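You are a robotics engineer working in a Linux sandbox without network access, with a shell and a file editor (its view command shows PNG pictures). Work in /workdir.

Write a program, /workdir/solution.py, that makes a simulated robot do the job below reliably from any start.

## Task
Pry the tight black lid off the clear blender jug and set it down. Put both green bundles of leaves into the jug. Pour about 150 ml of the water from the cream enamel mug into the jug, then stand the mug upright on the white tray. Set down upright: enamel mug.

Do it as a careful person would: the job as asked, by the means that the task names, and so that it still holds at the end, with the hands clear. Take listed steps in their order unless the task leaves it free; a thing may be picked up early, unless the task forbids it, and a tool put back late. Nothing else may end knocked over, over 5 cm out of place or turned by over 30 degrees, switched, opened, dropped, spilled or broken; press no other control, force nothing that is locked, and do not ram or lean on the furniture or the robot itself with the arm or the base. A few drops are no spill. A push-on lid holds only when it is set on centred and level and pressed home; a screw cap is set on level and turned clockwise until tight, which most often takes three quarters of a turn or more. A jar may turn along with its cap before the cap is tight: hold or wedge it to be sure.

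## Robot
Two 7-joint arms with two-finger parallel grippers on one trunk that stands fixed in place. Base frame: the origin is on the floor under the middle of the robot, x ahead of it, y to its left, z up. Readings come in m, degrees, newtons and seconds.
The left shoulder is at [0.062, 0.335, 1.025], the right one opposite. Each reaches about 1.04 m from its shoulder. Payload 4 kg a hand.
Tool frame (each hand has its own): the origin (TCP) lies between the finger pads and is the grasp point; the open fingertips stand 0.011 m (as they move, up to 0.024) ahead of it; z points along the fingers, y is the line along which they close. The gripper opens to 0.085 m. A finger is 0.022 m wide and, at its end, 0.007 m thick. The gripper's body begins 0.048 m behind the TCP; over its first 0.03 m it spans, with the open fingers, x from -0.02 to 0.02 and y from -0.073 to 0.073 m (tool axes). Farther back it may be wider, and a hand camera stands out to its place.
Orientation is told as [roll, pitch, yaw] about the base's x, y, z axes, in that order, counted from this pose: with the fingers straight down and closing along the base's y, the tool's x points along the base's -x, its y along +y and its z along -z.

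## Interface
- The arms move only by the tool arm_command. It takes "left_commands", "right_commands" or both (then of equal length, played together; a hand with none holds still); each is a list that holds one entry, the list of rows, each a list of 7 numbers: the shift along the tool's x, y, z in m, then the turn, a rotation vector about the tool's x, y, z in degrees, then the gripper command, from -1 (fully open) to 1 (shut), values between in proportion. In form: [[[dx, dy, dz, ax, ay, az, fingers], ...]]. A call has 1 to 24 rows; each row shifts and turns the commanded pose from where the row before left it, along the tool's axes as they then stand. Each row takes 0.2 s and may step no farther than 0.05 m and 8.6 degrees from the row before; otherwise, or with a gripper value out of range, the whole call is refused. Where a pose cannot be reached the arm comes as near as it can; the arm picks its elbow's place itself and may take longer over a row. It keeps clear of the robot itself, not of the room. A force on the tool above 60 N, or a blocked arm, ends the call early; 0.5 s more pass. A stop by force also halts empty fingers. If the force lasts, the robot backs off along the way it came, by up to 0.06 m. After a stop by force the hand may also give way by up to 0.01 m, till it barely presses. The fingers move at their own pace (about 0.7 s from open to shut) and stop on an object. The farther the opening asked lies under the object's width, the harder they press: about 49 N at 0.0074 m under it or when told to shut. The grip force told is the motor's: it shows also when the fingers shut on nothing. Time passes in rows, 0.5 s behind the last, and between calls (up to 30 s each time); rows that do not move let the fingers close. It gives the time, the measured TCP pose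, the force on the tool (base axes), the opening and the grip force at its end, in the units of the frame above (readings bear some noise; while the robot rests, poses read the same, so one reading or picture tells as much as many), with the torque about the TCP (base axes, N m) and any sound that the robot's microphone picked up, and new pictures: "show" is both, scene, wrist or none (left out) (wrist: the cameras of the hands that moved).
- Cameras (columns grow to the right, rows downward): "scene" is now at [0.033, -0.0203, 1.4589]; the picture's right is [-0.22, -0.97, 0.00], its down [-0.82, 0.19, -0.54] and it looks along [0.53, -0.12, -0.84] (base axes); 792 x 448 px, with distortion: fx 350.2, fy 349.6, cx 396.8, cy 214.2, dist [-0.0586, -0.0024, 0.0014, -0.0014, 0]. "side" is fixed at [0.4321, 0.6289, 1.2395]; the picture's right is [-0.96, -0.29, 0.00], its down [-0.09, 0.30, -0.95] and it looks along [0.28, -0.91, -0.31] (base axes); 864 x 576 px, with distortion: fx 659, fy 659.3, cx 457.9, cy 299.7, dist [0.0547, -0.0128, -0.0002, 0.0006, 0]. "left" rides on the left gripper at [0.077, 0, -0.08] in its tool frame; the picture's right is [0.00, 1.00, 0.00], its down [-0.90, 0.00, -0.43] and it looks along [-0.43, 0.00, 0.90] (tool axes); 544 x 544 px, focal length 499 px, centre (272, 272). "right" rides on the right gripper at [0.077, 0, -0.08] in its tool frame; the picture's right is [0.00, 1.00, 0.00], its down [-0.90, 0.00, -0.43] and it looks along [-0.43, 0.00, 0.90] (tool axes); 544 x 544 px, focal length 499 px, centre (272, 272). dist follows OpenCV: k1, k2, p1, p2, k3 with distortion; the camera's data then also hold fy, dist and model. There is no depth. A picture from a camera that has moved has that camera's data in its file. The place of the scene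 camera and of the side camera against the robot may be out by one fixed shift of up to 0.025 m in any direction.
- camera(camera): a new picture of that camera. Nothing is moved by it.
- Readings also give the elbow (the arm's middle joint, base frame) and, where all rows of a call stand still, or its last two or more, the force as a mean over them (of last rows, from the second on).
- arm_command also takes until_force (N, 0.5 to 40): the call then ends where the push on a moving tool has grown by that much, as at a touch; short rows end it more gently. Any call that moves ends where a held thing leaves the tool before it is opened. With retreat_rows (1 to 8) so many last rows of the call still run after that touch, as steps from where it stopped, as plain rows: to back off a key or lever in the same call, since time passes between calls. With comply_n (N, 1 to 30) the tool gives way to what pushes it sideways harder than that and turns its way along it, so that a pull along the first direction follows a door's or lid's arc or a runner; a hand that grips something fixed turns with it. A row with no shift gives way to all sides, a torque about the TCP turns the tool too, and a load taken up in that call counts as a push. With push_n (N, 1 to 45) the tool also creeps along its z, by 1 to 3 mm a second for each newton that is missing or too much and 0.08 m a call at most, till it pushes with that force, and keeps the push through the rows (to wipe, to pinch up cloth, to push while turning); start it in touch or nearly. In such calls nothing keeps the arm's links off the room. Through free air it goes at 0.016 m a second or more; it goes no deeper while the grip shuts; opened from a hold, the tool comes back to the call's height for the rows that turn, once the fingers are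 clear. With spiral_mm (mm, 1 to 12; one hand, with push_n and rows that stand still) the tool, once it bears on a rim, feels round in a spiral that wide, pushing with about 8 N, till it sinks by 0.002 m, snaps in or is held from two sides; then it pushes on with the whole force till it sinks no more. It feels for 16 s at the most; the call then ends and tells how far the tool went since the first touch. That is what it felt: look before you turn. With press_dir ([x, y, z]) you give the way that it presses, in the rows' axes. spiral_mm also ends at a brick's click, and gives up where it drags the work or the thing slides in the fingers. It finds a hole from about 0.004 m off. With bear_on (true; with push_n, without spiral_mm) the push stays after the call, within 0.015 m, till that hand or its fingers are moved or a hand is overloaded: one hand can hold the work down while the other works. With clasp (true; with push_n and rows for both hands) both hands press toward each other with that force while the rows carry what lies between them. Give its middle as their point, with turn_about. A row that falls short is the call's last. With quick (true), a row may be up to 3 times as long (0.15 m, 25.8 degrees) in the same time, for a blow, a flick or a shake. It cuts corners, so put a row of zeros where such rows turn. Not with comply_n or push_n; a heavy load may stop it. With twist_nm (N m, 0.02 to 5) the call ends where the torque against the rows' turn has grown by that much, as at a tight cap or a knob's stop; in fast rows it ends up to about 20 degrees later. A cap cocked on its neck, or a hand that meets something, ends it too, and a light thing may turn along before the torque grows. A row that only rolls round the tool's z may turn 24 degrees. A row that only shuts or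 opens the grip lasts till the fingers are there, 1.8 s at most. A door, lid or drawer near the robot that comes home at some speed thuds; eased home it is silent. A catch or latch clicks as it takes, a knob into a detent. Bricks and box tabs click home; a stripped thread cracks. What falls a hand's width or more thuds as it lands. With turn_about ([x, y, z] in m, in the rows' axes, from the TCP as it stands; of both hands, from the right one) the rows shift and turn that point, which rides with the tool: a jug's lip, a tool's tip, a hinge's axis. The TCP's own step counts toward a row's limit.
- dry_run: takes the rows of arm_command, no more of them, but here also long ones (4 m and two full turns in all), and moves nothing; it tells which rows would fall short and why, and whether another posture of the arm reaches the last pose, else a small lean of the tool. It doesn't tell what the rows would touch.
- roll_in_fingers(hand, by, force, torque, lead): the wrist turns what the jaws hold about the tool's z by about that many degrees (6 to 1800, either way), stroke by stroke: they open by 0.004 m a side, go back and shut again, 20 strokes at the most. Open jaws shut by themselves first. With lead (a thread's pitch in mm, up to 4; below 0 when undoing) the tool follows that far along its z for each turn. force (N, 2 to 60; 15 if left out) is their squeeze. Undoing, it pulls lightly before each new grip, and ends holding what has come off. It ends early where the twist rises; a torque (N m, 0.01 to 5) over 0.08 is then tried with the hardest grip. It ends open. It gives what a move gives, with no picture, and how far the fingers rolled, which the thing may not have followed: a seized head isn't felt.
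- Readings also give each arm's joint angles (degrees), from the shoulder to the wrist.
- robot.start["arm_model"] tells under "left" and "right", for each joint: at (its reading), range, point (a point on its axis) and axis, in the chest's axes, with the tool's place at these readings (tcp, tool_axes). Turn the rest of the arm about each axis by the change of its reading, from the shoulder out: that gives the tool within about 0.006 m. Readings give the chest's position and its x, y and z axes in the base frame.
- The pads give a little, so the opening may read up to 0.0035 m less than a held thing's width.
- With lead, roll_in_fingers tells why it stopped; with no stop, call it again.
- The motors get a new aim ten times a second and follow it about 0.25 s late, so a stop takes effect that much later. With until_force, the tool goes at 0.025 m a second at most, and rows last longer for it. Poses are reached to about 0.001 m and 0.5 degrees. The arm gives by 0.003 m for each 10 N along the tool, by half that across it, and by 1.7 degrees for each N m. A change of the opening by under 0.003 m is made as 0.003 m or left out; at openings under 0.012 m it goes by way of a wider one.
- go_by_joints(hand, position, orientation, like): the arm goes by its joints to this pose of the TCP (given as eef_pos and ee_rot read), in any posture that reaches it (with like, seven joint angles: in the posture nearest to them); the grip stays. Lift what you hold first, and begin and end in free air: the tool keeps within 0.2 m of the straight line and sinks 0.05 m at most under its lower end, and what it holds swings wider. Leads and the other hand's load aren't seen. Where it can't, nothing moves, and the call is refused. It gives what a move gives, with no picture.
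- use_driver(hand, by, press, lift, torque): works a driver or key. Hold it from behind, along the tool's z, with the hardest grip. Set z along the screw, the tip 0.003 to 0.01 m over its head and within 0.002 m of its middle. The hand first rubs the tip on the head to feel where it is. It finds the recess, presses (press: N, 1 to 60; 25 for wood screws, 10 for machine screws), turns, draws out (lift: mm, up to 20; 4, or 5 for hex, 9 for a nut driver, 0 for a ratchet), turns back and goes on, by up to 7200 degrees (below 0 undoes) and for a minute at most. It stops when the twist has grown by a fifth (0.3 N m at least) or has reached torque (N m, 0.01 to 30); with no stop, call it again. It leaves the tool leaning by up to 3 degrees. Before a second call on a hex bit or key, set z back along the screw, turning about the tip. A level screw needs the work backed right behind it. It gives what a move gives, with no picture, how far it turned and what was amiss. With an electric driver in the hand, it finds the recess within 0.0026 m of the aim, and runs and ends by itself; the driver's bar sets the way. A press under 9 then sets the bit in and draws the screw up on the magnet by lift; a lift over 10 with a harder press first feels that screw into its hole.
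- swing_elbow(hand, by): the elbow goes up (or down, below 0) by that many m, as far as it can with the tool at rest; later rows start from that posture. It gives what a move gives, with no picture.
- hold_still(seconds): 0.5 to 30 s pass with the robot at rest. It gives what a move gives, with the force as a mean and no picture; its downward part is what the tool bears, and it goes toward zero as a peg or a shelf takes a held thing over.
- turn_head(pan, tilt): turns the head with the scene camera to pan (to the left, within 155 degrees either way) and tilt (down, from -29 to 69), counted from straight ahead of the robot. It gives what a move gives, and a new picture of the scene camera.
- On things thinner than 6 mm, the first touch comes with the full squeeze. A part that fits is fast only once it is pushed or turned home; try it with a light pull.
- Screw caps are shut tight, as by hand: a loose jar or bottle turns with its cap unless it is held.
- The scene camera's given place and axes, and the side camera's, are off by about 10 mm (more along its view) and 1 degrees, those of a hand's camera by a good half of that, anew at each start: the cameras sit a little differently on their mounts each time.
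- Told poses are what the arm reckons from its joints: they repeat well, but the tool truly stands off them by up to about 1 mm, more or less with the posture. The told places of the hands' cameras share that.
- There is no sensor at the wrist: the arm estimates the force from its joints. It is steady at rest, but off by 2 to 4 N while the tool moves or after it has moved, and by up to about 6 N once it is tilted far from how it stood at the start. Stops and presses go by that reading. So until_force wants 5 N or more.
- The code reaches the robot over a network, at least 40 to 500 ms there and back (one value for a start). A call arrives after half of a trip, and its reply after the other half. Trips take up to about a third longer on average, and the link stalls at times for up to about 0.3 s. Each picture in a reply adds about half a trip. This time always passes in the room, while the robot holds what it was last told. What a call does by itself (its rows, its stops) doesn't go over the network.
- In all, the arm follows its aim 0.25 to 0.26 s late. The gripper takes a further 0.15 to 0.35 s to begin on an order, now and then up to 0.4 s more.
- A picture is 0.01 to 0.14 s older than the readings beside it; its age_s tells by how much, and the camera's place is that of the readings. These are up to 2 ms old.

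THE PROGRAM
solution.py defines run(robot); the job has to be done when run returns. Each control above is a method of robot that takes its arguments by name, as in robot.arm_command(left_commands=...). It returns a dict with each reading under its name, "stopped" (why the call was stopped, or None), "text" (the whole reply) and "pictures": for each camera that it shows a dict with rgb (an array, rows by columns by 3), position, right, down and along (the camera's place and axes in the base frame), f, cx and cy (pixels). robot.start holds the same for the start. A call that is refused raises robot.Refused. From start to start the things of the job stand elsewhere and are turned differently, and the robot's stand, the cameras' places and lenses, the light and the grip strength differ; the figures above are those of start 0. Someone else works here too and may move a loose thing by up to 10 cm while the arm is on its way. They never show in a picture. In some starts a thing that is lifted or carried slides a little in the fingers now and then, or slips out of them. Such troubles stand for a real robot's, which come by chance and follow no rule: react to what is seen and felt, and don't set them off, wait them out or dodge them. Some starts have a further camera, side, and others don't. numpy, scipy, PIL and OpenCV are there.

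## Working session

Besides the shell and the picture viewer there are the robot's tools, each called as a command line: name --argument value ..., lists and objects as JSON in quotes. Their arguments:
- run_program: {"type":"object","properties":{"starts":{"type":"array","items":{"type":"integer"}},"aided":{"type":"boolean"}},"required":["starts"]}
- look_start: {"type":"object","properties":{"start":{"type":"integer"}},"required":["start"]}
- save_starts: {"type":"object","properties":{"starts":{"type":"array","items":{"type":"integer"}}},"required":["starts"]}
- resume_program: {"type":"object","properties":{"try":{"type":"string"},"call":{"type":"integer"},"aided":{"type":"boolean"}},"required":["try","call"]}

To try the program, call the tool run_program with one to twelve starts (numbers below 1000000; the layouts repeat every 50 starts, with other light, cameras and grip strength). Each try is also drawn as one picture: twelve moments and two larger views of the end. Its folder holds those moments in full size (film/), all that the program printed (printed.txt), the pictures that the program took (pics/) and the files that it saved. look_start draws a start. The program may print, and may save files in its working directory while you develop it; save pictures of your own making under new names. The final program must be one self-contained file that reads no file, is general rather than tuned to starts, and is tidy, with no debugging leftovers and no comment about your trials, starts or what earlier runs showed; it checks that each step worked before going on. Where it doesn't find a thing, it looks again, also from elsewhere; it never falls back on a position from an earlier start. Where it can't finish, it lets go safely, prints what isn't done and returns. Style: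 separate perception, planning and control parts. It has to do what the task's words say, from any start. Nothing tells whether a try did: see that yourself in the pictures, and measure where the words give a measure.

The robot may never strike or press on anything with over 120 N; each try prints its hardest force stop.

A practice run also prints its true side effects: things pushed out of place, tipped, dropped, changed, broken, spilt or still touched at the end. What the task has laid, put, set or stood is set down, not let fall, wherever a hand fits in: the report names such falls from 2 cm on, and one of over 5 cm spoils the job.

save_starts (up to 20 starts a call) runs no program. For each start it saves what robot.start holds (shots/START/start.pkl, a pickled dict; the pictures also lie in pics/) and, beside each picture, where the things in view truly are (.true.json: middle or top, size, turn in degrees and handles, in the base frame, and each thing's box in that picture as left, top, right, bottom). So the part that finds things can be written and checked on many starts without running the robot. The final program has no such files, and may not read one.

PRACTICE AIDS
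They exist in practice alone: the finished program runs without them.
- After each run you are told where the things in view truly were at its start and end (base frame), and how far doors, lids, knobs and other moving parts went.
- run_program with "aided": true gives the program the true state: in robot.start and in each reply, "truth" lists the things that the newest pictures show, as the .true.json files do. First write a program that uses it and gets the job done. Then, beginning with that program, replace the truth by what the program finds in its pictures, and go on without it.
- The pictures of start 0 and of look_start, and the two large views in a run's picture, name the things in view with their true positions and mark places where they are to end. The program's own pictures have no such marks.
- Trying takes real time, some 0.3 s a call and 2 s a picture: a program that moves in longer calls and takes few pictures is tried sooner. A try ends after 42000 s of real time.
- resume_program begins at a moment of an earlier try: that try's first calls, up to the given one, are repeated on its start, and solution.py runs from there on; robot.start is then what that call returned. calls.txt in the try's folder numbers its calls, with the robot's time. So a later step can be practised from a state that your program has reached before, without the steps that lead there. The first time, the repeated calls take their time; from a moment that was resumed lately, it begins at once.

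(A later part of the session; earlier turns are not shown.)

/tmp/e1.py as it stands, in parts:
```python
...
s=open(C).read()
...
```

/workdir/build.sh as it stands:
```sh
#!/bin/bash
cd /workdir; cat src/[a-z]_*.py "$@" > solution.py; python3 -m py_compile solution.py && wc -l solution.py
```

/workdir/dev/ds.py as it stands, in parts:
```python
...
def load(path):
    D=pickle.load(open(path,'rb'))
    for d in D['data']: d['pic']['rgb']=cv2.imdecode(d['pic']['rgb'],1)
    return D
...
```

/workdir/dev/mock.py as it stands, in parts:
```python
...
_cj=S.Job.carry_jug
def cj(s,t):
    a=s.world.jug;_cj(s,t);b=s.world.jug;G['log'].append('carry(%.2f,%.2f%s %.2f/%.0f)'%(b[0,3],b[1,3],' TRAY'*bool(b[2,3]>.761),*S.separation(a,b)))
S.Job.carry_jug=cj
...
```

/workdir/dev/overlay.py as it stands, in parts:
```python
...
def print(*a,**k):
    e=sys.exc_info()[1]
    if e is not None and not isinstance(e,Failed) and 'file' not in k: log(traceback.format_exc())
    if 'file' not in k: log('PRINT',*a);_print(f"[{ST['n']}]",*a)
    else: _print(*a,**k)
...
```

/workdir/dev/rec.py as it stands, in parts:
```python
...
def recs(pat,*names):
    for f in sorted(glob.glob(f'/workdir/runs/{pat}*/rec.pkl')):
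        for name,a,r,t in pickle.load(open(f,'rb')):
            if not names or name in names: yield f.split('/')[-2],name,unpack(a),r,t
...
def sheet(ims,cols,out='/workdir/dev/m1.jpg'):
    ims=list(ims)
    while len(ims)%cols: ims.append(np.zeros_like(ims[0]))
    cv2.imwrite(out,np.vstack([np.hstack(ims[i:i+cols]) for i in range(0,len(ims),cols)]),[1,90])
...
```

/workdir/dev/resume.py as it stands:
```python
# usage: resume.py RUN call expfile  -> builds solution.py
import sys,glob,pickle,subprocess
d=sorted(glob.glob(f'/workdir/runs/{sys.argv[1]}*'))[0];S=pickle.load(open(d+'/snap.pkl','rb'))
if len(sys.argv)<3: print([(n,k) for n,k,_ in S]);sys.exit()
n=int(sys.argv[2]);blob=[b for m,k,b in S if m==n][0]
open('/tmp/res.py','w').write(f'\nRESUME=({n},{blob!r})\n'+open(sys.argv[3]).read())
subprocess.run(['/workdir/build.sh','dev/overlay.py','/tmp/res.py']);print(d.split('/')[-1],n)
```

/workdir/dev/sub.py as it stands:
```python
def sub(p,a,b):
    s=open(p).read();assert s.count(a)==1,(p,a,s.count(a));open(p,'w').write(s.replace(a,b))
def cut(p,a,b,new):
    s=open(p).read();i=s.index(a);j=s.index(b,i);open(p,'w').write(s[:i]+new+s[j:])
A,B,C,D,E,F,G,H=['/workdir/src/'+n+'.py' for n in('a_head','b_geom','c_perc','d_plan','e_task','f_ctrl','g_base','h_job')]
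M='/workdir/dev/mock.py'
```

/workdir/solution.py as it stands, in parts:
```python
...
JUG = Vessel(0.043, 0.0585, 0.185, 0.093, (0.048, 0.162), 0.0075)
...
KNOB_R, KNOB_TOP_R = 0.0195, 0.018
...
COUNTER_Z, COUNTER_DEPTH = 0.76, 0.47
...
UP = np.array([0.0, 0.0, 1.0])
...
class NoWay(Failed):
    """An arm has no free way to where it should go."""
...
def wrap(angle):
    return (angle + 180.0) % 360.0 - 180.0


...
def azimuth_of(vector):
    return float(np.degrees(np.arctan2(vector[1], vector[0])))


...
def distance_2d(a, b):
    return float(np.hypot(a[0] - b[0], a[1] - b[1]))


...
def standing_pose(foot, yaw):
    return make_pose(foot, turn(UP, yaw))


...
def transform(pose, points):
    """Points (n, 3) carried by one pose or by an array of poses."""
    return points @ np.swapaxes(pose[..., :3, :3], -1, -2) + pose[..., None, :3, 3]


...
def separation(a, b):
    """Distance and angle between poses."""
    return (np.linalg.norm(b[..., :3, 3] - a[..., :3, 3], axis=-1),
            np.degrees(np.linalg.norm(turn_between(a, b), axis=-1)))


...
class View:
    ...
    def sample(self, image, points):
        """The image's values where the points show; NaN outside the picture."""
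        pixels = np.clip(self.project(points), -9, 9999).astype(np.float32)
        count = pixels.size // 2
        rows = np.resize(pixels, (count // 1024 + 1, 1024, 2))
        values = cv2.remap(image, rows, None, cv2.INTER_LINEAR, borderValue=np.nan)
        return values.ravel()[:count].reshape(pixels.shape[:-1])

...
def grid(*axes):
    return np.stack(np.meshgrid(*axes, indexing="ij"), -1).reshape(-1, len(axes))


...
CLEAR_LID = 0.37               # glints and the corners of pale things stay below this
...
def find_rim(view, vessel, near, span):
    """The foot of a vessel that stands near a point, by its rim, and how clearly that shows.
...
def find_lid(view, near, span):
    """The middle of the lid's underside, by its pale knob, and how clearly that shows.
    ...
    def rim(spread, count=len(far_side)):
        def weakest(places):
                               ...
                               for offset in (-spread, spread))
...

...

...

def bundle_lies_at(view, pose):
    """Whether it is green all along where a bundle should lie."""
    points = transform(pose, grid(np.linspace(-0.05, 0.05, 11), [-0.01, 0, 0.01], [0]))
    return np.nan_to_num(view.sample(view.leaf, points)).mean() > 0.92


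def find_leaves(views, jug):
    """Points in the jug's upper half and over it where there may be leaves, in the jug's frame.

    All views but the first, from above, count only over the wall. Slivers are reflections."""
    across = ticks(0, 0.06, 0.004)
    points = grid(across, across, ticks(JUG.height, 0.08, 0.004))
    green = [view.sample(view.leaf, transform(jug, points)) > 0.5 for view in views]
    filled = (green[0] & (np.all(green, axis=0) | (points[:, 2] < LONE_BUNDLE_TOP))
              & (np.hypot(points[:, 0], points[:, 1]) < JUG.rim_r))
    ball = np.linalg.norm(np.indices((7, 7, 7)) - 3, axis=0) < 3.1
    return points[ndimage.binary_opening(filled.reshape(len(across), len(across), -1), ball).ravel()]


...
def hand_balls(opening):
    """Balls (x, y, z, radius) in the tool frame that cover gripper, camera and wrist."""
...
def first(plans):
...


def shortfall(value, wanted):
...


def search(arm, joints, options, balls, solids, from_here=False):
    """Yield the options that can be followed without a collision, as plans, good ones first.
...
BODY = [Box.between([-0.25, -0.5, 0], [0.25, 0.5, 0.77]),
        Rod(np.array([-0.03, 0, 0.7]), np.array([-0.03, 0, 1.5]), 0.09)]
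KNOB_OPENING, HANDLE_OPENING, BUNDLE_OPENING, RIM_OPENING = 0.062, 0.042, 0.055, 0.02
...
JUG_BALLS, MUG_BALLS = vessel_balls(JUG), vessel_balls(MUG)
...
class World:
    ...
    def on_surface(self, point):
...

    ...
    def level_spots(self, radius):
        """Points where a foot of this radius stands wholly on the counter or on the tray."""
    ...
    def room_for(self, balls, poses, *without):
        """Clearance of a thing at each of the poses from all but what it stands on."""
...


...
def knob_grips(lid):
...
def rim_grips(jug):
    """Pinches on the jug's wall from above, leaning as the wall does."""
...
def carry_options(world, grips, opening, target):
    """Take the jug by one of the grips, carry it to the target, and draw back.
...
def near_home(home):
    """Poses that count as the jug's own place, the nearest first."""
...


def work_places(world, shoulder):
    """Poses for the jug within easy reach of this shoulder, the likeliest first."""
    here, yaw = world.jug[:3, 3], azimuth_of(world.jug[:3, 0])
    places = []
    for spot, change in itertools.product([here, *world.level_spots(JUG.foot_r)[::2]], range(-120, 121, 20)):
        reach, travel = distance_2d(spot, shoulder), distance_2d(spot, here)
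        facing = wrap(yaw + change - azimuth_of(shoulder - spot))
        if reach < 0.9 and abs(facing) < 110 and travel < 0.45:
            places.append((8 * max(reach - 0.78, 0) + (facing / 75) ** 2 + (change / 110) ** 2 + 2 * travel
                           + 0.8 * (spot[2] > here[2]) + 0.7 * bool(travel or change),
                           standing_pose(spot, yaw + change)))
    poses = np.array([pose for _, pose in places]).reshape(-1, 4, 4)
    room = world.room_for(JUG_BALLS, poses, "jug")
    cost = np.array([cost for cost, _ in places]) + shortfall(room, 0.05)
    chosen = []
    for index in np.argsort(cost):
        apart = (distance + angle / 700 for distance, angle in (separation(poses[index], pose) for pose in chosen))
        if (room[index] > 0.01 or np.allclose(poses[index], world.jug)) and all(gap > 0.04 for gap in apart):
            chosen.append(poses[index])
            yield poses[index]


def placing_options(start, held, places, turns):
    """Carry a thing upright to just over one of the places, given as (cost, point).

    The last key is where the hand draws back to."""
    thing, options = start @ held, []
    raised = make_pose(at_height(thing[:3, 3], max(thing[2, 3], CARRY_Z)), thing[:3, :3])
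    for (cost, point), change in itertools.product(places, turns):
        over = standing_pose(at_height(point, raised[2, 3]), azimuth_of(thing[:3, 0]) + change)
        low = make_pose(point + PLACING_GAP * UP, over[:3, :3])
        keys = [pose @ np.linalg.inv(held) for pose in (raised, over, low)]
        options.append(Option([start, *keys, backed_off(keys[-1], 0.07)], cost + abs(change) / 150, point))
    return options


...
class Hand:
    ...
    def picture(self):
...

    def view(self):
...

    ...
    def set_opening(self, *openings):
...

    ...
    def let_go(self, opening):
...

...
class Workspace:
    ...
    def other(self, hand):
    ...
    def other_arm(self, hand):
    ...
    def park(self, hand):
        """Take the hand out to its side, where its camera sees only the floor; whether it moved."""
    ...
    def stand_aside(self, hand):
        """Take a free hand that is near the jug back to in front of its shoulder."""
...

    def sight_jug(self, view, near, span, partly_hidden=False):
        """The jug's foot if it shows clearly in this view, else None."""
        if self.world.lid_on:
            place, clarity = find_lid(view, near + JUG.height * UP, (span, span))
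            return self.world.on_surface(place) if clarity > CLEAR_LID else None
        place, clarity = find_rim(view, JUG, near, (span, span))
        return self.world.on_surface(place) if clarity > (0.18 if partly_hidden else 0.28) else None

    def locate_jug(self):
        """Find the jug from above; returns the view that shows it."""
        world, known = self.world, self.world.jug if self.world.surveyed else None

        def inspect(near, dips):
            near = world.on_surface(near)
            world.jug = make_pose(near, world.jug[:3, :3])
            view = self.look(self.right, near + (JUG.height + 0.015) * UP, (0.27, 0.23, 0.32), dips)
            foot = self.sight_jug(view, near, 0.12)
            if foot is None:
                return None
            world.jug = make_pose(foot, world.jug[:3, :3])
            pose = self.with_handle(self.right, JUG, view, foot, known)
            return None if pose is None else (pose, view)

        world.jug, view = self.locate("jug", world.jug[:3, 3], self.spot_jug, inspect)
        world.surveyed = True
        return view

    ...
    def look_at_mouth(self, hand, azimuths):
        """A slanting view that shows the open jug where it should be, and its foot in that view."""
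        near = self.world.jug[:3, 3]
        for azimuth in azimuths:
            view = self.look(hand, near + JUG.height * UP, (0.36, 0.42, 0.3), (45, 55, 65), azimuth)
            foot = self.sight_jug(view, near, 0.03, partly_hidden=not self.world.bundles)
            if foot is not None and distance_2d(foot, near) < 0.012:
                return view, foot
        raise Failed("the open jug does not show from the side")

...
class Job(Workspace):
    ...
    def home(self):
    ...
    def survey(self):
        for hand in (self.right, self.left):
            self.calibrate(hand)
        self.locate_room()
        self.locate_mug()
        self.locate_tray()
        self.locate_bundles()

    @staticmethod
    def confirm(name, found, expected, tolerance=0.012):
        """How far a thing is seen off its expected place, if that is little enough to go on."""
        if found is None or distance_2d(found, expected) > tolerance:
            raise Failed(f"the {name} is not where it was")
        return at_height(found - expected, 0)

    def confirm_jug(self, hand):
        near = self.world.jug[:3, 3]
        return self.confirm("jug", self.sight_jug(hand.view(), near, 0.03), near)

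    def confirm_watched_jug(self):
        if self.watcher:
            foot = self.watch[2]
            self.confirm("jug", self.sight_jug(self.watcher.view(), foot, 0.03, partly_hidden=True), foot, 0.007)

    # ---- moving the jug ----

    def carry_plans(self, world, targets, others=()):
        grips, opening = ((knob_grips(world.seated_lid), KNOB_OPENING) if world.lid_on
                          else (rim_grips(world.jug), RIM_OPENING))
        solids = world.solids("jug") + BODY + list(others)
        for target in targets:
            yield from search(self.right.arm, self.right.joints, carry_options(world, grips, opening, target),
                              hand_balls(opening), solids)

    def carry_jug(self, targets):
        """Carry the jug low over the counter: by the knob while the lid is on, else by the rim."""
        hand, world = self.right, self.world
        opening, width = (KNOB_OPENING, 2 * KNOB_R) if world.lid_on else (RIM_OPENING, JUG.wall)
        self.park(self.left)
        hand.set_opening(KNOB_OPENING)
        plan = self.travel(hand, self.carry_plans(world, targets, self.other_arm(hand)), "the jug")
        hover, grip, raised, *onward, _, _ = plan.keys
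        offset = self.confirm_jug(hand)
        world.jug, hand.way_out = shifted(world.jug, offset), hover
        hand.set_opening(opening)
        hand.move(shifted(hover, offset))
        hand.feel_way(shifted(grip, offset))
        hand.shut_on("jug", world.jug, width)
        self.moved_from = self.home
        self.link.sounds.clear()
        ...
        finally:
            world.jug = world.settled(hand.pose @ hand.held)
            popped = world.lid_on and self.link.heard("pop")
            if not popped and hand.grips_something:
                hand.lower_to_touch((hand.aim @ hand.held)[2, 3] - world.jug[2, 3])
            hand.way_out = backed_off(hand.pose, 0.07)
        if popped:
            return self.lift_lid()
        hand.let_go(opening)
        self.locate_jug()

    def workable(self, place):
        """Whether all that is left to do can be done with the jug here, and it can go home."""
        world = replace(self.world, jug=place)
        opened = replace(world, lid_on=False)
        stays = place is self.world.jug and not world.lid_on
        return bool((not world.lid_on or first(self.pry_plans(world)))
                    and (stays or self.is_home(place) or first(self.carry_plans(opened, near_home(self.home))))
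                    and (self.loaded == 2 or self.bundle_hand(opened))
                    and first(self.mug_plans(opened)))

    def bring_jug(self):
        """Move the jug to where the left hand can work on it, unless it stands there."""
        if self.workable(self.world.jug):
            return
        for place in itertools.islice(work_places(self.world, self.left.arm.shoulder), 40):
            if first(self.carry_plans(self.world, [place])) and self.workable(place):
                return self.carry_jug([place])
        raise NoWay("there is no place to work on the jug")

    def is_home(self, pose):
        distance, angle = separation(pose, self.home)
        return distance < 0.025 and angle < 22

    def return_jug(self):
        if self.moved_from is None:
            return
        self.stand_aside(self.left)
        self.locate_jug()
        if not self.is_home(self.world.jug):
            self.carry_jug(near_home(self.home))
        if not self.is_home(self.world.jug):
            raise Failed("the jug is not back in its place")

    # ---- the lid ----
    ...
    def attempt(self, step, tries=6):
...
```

```bash
cd /workdir; ls runs/053_start108/pics | sed -n '30,42p' | tr '\n' ' '; python3 - <<'EOF'
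import sys;sys.path.insert(0,'/workdir/dev')
from rec import *
ims=[]
for run,name,a,r,t in recs('053_start124','find_lid'):
    if a[0].n in(51,): ims.append(a[0].raw[...,::-1])
import glob
f=[f for f in sorted(glob.glob('/workdir/runs/053_start108/pics/*left.png'))]
print([x.split('/')[-1] for x in f])
cv2.imwrite('/tmp/a.png',ims[0])
EOF
```

```text
032_left.png 034_left.json 034_left.png 037_left.json 037_left.png 041_right.json 041_right.png 048_right.json 048_right.png 065_right.json 065_right.png 078_right.json 078_right.png ['000_left.png', '015_left.png', '017_left.png', '020_left.png', '030_left.png', '032_left.png', '034_left.png', '037_left.png', '115_left.png', '118_left.png', '151_left.png', '155_left.png', '170_left.png', '174_left.png', '209_left.png', '213_left.png', '219_left.png', '224_left.png', '248_left.png', '254_left.png', '260_left.png', '266_left.png', '273_left.png', '299_left.png', '305_left.png', '311_left.png', '324_left.png']
```

```bash
cd /workdir; grep -n "camera" runs/053_start108/calls.txt | sed -n '20,30p' | cut -c1-80; python3 - <<'EOF'
import sys;sys.path.insert(0,'/workdir/dev')
from rec import *
import json
a=cv2.imread('/tmp/a.png');b=cv2.imread('/workdir/runs/053_start108/pics/155_left.png')
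d=json.load(open('/workdir/runs/053_start108/pics/155_left.json'));print(d)
sheet([a,b],2)
EOF
```

```text
87:87 179.4 s camera
90:90 185.7 s camera
93:93 191.8 s camera
104:104 220.9 s camera
114:114 251.0 s camera
116:116 255.1 s camera
120:120 263.6 s camera
123:123 270.8 s camera
128:128 285.5 s camera
132:132 294.3 s camera
136:136 302.7 s camera
{'position': [0.8233, 0.0736, 0.8729], 'right': [0.8556, 0.1322, 0.5004], 'down': [-0.4142, -0.4048, 0.8152], 'along': [0.3103, -0.9049, -0.2916], 'f': 499.3, 'cx': 272.0, 'cy': 272.0, 'age_s': 0.105}
```

View /workdir/dev/m1.jpg

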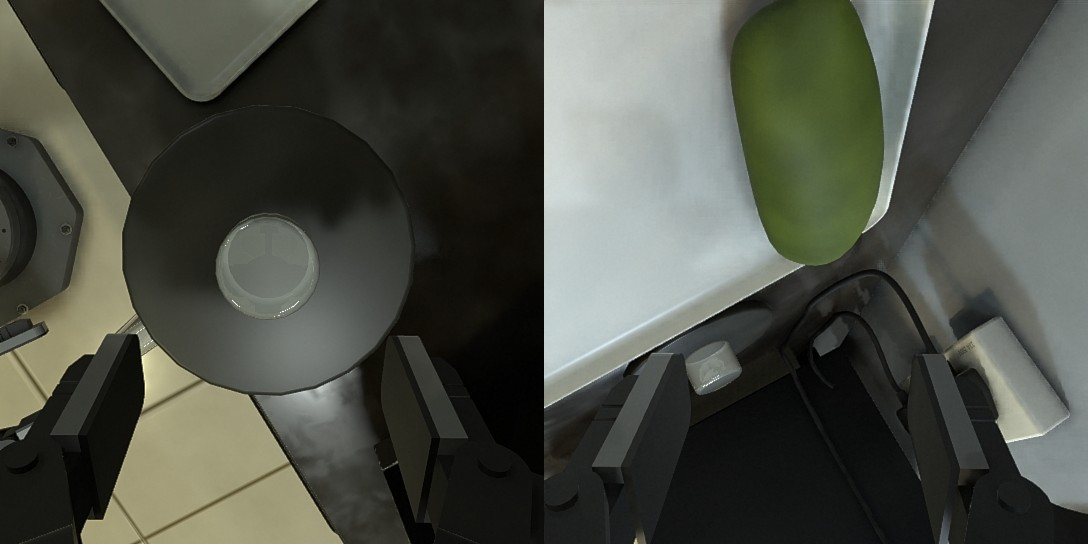

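```bash
cd /workdir; cat > /tmp/e4.py <<'EOF'
import sys;sys.path.insert(0,'/workdir/dev')
from sub import *
cut(C,'def bundle_lies_at(','def find_leaves(','''def bundle_lies_at(view, pose):
    """Whether it is green all along where a bundle should lie, as far as that is in the picture."""
    green = view.sample(view.leaf, transform(pose, grid(np.linspace(-0.05, 0.05, 11), [-0.01, 0, 0.01], [0])))
    green = green[np.isfinite(green)]
    return len(green) >= 9 and green.mean() > 0.92


''')
cut(G,'    def sight_jug(','    def locate_jug(','''    def sight_jug(self, view, near, span, faint=False):
        """The jug's foot if it shows in this view, else None. Where it is expected, faintly will do."""
        if self.world.lid_on:
            place, clarity = find_lid(view, near + JUG.height * UP, (span, span))
            return self.world.on_surface(place) if clarity > (0.24 if faint else CLEAR_LID) else None
        place, clarity = find_rim(view, JUG, near, (span, span))
        return self.world.on_surface(place) if clarity > (0.18 if faint else 0.28) else None

''')
sub(G,'partly_hidden=not self.world.bundles','faint=not self.world.bundles')
sub(H,'0.03, partly_hidden=True)','0.03, faint=True)')
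sub(H,'self.sight_jug(hand.view(), near, 0.03), near)','self.sight_jug(hand.view(), near, 0.03, faint=True), near)')
cut(H,'    def carry_plans(','        hover, grip, raised, *onward','''    @staticmethod
    def carry_plans(world, hand, targets, others=()):
        grips, opening = ((knob_grips(world.seated_lid), KNOB_OPENING) if world.lid_on
                          else (rim_grips(world.jug), RIM_OPENING))
        solids = world.solids("jug") + BODY + list(others)
        for target in targets:
            yield from search(hand.arm, hand.joints, carry_options(world, grips, opening, target),
                              hand_balls(opening), solids)

    def carrier(self, world, targets):
        """The hand that can carry the jug to one of the targets, if any. The knob is the right one's."""
        hands = (self.right,) if world.lid_on else (self.right, self.left)
        return first(hand for hand in hands if first(self.carry_plans(world, hand, targets)))

    def carry_jug(self, hand, targets):
        """Carry the jug low over the counter: by the knob while the lid is on, else by the rim."""
        world = self.world
        opening, width = (KNOB_OPENING, 2 * KNOB_R) if world.lid_on else (RIM_OPENING, JUG.wall)
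        self.park(self.other(hand))
        hand.set_opening(KNOB_OPENING)
        plan = self.travel(hand, self.carry_plans(world, hand, targets, self.other_arm(hand)), "the jug")
''')
sub(H,'''        hand.let_go(opening)
        self.locate_jug()
''','''        hand.let_go(opening)
        self.stand_aside(self.left)
        self.locate_jug()

    def carry_to_first(self, places, suits):
        """Carry the jug to the first of the places that it can be taken to and that suits."""
        for place in itertools.islice(places, 40):
            hand = self.carrier(self.world, [place])
            if hand and suits(place):
                return self.carry_jug(hand, [place])
        raise NoWay("there is no place to take the jug to")

    def carrier_home(self, place):
        """The hand that could carry the open jug home from this place, if any."""
        return self.carrier(replace(self.world, jug=place, lid_on=False), near_home(self.home))
''')
sub(H,'''(stays or self.is_home(place) or first(self.carry_plans(opened, near_home(self.home))))''','''(stays or self.is_home(place) or self.carrier_home(place))''')
cut(H,'''        if self.workable(self.world.jug):
            return
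''','    def is_home(','''        if not self.workable(self.world.jug):
            self.carry_to_first(work_places(self.world, self.left.arm.shoulder), self.workable)

''')
cut(H,'''        if not self.is_home(self.world.jug):
            self.carry_jug(near_home''','''        if not self.is_home(self.world.jug):
            raise''','''        if not self.is_home(self.world.jug):
            if not self.carrier_home(self.world.jug):
                self.carry_to_first(stopovers(self.world, self.home), self.carrier_home)
            self.carry_jug(self.carrier_home(self.world.jug) or self.right, near_home(self.home))
''')
cut(E,'def work_places(','def placing_options(','''def roomy_places(world, places):
    """Yield those of the places, given as (cost, pose), that have room for the jug and lie well apart."""
    poses = np.array([pose for _, pose in places]).reshape(-1, 4, 4)
    room = world.room_for(JUG_BALLS, poses, "jug")
    chosen = []
    for index in np.argsort(np.array([cost for cost, _ in places]) + shortfall(room, 0.05)):
        apart = (distance + angle / 700 for distance, angle in (separation(poses[index], pose) for pose in chosen))
        if (room[index] > 0.01 or np.allclose(poses[index], world.jug)) and all(gap > 0.04 for gap in apart):
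            chosen.append(poses[index])
            yield poses[index]


def work_places(world, shoulder):
    """Poses for the jug within easy reach of this shoulder, the likeliest first."""
    here, yaw = world.jug[:3, 3], azimuth_of(world.jug[:3, 0])
    places = []
    for spot, change in itertools.product([here, *world.level_spots(JUG.foot_r)[::2]], range(-120, 121, 20)):
        reach, travel = distance_2d(spot, shoulder), distance_2d(spot, here)
        facing = wrap(yaw + change - azimuth_of(shoulder - spot))
        if reach < 0.9 and abs(facing) < 110 and travel < 0.45:
            places.append((8 * max(reach - 0.78, 0) + (facing / 75) ** 2 + (change / 110) ** 2 + 2 * travel
                           + 0.8 * (spot[2] > here[2]) + 0.7 * bool(travel or change),
                           standing_pose(spot, yaw + change)))
    return roomy_places(world, places)


def stopovers(world, home):
    """Poses on the jug's way home where it can be set down and gripped anew, the likeliest first."""
    here, yaw = world.jug[:3, 3], azimuth_of(world.jug[:3, 0])
    change = wrap(azimuth_of(home[:3, 0]) - yaw)
    return roomy_places(world, [
        (2 * (distance_2d(spot, here) + distance_2d(spot, home[:3, 3])) + 2 * np.hypot(*spot[:2])
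         + 0.3 * (spot[2] > COUNTER_Z) + 0.3 * abs(share - 0.5), standing_pose(spot, yaw + share * change))
        for spot, share in itertools.product(world.level_spots(JUG.foot_r)[::2], (0.5, 1, 0))])


''')
sub(M,'''def cj(s,t):
    a=s.world.jug;_cj(s,t)''','''def cj(s,h,t):
    a=s.world.jug;_cj(s,h,t);G['log'].append(h.side[0])''')
EOF
python3 /tmp/e4.py; ./build.sh; awk 'length>120' solution.py; python3 dev/resume.py 053_start127; cat > dev/x_ret.py <<'EOF'
def experiment(job):
    for h in (job.left,job.right): h.bound_for=h.pose
    print(job.attempt(job.return_jug));job.attempt(job.clear_hands)
EOF
python3 dev/resume.py 053_start127 214 dev/x_ret.py
```

```text
2445 solution.py
[(0, 'survey'), (34, 'pry_lid'), (38, 'carry_jug'), (50, 'recover'), (53, 'pry_lid'), (56, 'carry_jug'), (95, 'set_lid_down'), (115, 'load_bundle'), (122, 'take_bundle'), (129, 'insert_bundle'), (144, 'load_bundle'), (151, 'take_bundle'), (158, 'insert_bundle'), (176, 'pour_water'), (179, 'take_mug'), (196, 'tip_mug'), (202, 'stand_mug'), (214, 'return_jug'), (219, 'carry_jug'), (222, 'recover'), (223, 'return_jug'), (226, 'carry_jug'), (227, 'recover'), (228, 'return_jug'), (231, 'carry_jug'), (232, 'recover'), (233, 'return_jug'), (236, 'carry_jug'), (237, 'recover'), (238, 'return_jug'), (241, 'carry_jug'), (242, 'recover'), (243, 'return_jug'), (246, 'carry_jug'), (247, 'recover')]
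2561 solution.py
053_start127 214
```

resume_program --try "053_start127" --call 214 --aided true

```text
start 127: the program ran to its end; ended at 593 s after 46 calls; force stops 0; side effects: none; picture: runs/054_start127/film.png
truly, at the start (base frame, m): blender jug middle [0.774, -0.425, 0.853], turned -151.0 degrees; pandan bundle middle [0.57, -0.121, 0.787], turned -105.0 degrees; pandan bundle middle [0.626, -0.14, 0.783], turned -97.0 degrees; enamel cup middle [0.634, 0.176, 0.805], turned 0.0 degrees; draining tray top [0.702, -0.157, 0.764], turned -105.0 degrees; pandan tea box middle [0.655, -0.615, 1.197], turned 0.0 degrees
truly, at the end (base frame, m): blender jug middle [0.78, -0.428, 0.853], turned -147.0 degrees; pandan bundle middle [0.799, -0.425, 0.841], turned 85.0 degrees; pandan bundle middle [0.791, -0.394, 0.889], turned 20.0 degrees; enamel cup middle [0.618, -0.125, 0.809], turned -67.0 degrees; draining tray top [0.702, -0.157, 0.764], turned -105.0 degrees; oven heat dial middle [0.585, -1.078, 1.03], turned to 0.0 degrees (shut 0.0, open 270.0); oven door middle [0.608, -0.796, 0.981], turned to 0.0 degrees (shut 0.0, open 88.0); oven timer middle [0.585, -1.078, 0.9], turned to 0.0 degrees (shut 0.0, open 270.0)
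truly, parts that move: oven door turns from 0 (shut) to 88 (open) degrees: 0 at the start, 0 to 0 on the way, 0 at the end; waffle maker socket switch turns from -7 (shut) to 7 (open) degrees: -7 at the start, -7 to -7 on the way, -7 at the end; blender rotor turns from 0 (shut) to 360 (open) degrees: -0 at the start, -0.2 to 3.8 on the way, 3.8 at the end; oven socket switch turns from -7 (shut) to 7 (open) degrees: 7 at the start, 7 to 7 on the way, 7 at the end; waffle maker lid turns from 0 (shut) to 95 (open) degrees: -0 at the start, -0 to -0 on the way, -0 at the end; sideboard top drawer slides from 0 (shut) to 280 (open) mm: 0 at the start, 0 to 0 on the way, 0 at the end; sideboard middle drawer slides from 0 (shut) to 280 (open) mm: 0 at the start, 0 to 0 on the way, 0 at the end; oven heat dial turns from 0 (shut) to 270 (open) degrees: 0 at the start, 0 to 0 on the way, 0 at the end
[257] True
```

```bash
cd /workdir; ls runs/054_start127; grep -E "PRINT|the jug\]|== carry" runs/054_start127/log.txt | sed -E 's/ +/ /g; s/\b0\.([0-9])/.\1/g' | cut -c1-260; (time python3 dev/mock.py '[0,2,6,13,14,18,27,31,36,48,57,66]') 2>&1 | cut -c1-210; ./build.sh dev/overlay.py
```

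```text
calls.txt
film
film.png
log.txt
pics
printed.txt
rec.pkl
snap.pkl
solution.py
[219 t=503] == carry_jug
[223 t=517] travel [right, the jug] -> plan c=.66 [P(.798,-.005,.996 x@10 z@20/46), P(.844,.011,.946 x@10 z@20/46), P(.844,.011,.954 x@10 z@20/46), P(.819,-.008,.954 x@23 z@32/46), P(.793,-.024,.954 x@35 z@44/46), P(.793,-.024,.946 x@35 z@44/46)] q=[ 25. 45. -
[238 t=539] == carry_jug
[240 t=546] travel [right, the jug] -> plan c=2.95 [P(.703,.002,1.007 x@-33 z@-22/58), P(.738,-.012,.948 x@-33 z@-22/58), P(.738,-.012,1.008 x@-33 z@-22/58), P(.762,-.241,1.008 x@-18 z@-7/58), P(.787,-.467,1.008 x@-3 z@8/58), P(.787,-.467,.948 x@-3 z@8/58)] q=
[257 t=584] PRINT True
0 T373 cpu27 r carry(.59,-.24 .20/120) l dip60 roll0 top74 l dip60 roll0 top74 out20 mug dip45 q1=54 pour lip65 h40 r carry(.60,-.44 .20/120)
2 T381 cpu26 r carry(.64,-.30 .29/20) l dip60f roll0 top74 l dip60f roll0 top74 out20 mug dip15 q1=63 pour lip45 h40 r carry(.86,-.49 .29/20)
6 T387 cpu26 r carry(.79,-.15 TRAY .35/40) l dip60 roll10 top66 l dip60 roll10 top74 out50 mug dip30 q1=39 pour lip90 h70 r carry(.67,-.47 .34/40)
13 T426 cpu34 r carry(.59,-.35 .07/100) l dip60f roll10 top66 l dip60f roll10 top74 out0 mug dip15 q1=68 pour lip45 h40 r carry(.65,-.39 .07/100)
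14 T403 cpu27 r carry(.67,-.13 .24/80) l dip75f roll30 top66 r dip60 roll0 top58 out0 mug dip30 q1=50 pour lip45 h30 r carry(.80,-.33 .24/80)
18 T460 cpu45 r carry(.80,.03 .44/40) l dip60 roll10 top66 l dip60 roll10 top82 out50 mug dip15 q1=46 pour lip45 h52 r carry(.76,-.41 .44/40)
27 T446 cpu37 r carry(.75,.01 .43/40) l dip60 roll10 top74 l dip60 roll0 top74 out50 mug dip15 q1=48 pour lip45 h52 r carry(.79,-.41 .42/40)
31 T394 cpu29 r carry(.68,-.14 .11/100) l dip75 roll0 top74 l dip60 roll0 top74 out35 mug dip15 q1=67 pour lip-90 h70 r carry(.77,-.19 .11/100)
36 T428 cpu49 r carry(.80,-.15 TRAY .34/60) l dip60 roll10 top66 l dip45 roll10 top74 out20 mug dip15 q1=38 pour lip45 h30 r carry(.85,-.18 TRAY .05/30) r carry(.71,-.48 .33/30)
48 T402 cpu26 r carry(.59,-.27 .17/100) l dip60 roll30 top58 r dip60 roll20 top82 out35 mug dip15 q1=65 pour lip45 h52 r carry(.61,-.44 .17/100)
57 T394 cpu26 r carry(.59,-.30 .19/0) l dip60 roll10 top66 l dip60 roll10 top74 out50 mug dip15 q1=67 pour lip45 h52 r carry(.74,-.41 .18/0)
66 T449 cpu25 r carry(.83,-.12 TRAY .34/40) l dip60 roll10 top66 l dip60 roll10 top74 out35 mug dip30 q1=27 pour lip-65 h70 r carry(.84,-.46 .33/40)

real	3m11.685s
user	5m59.853s
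sys	0m15.405s
2556 solution.py
```

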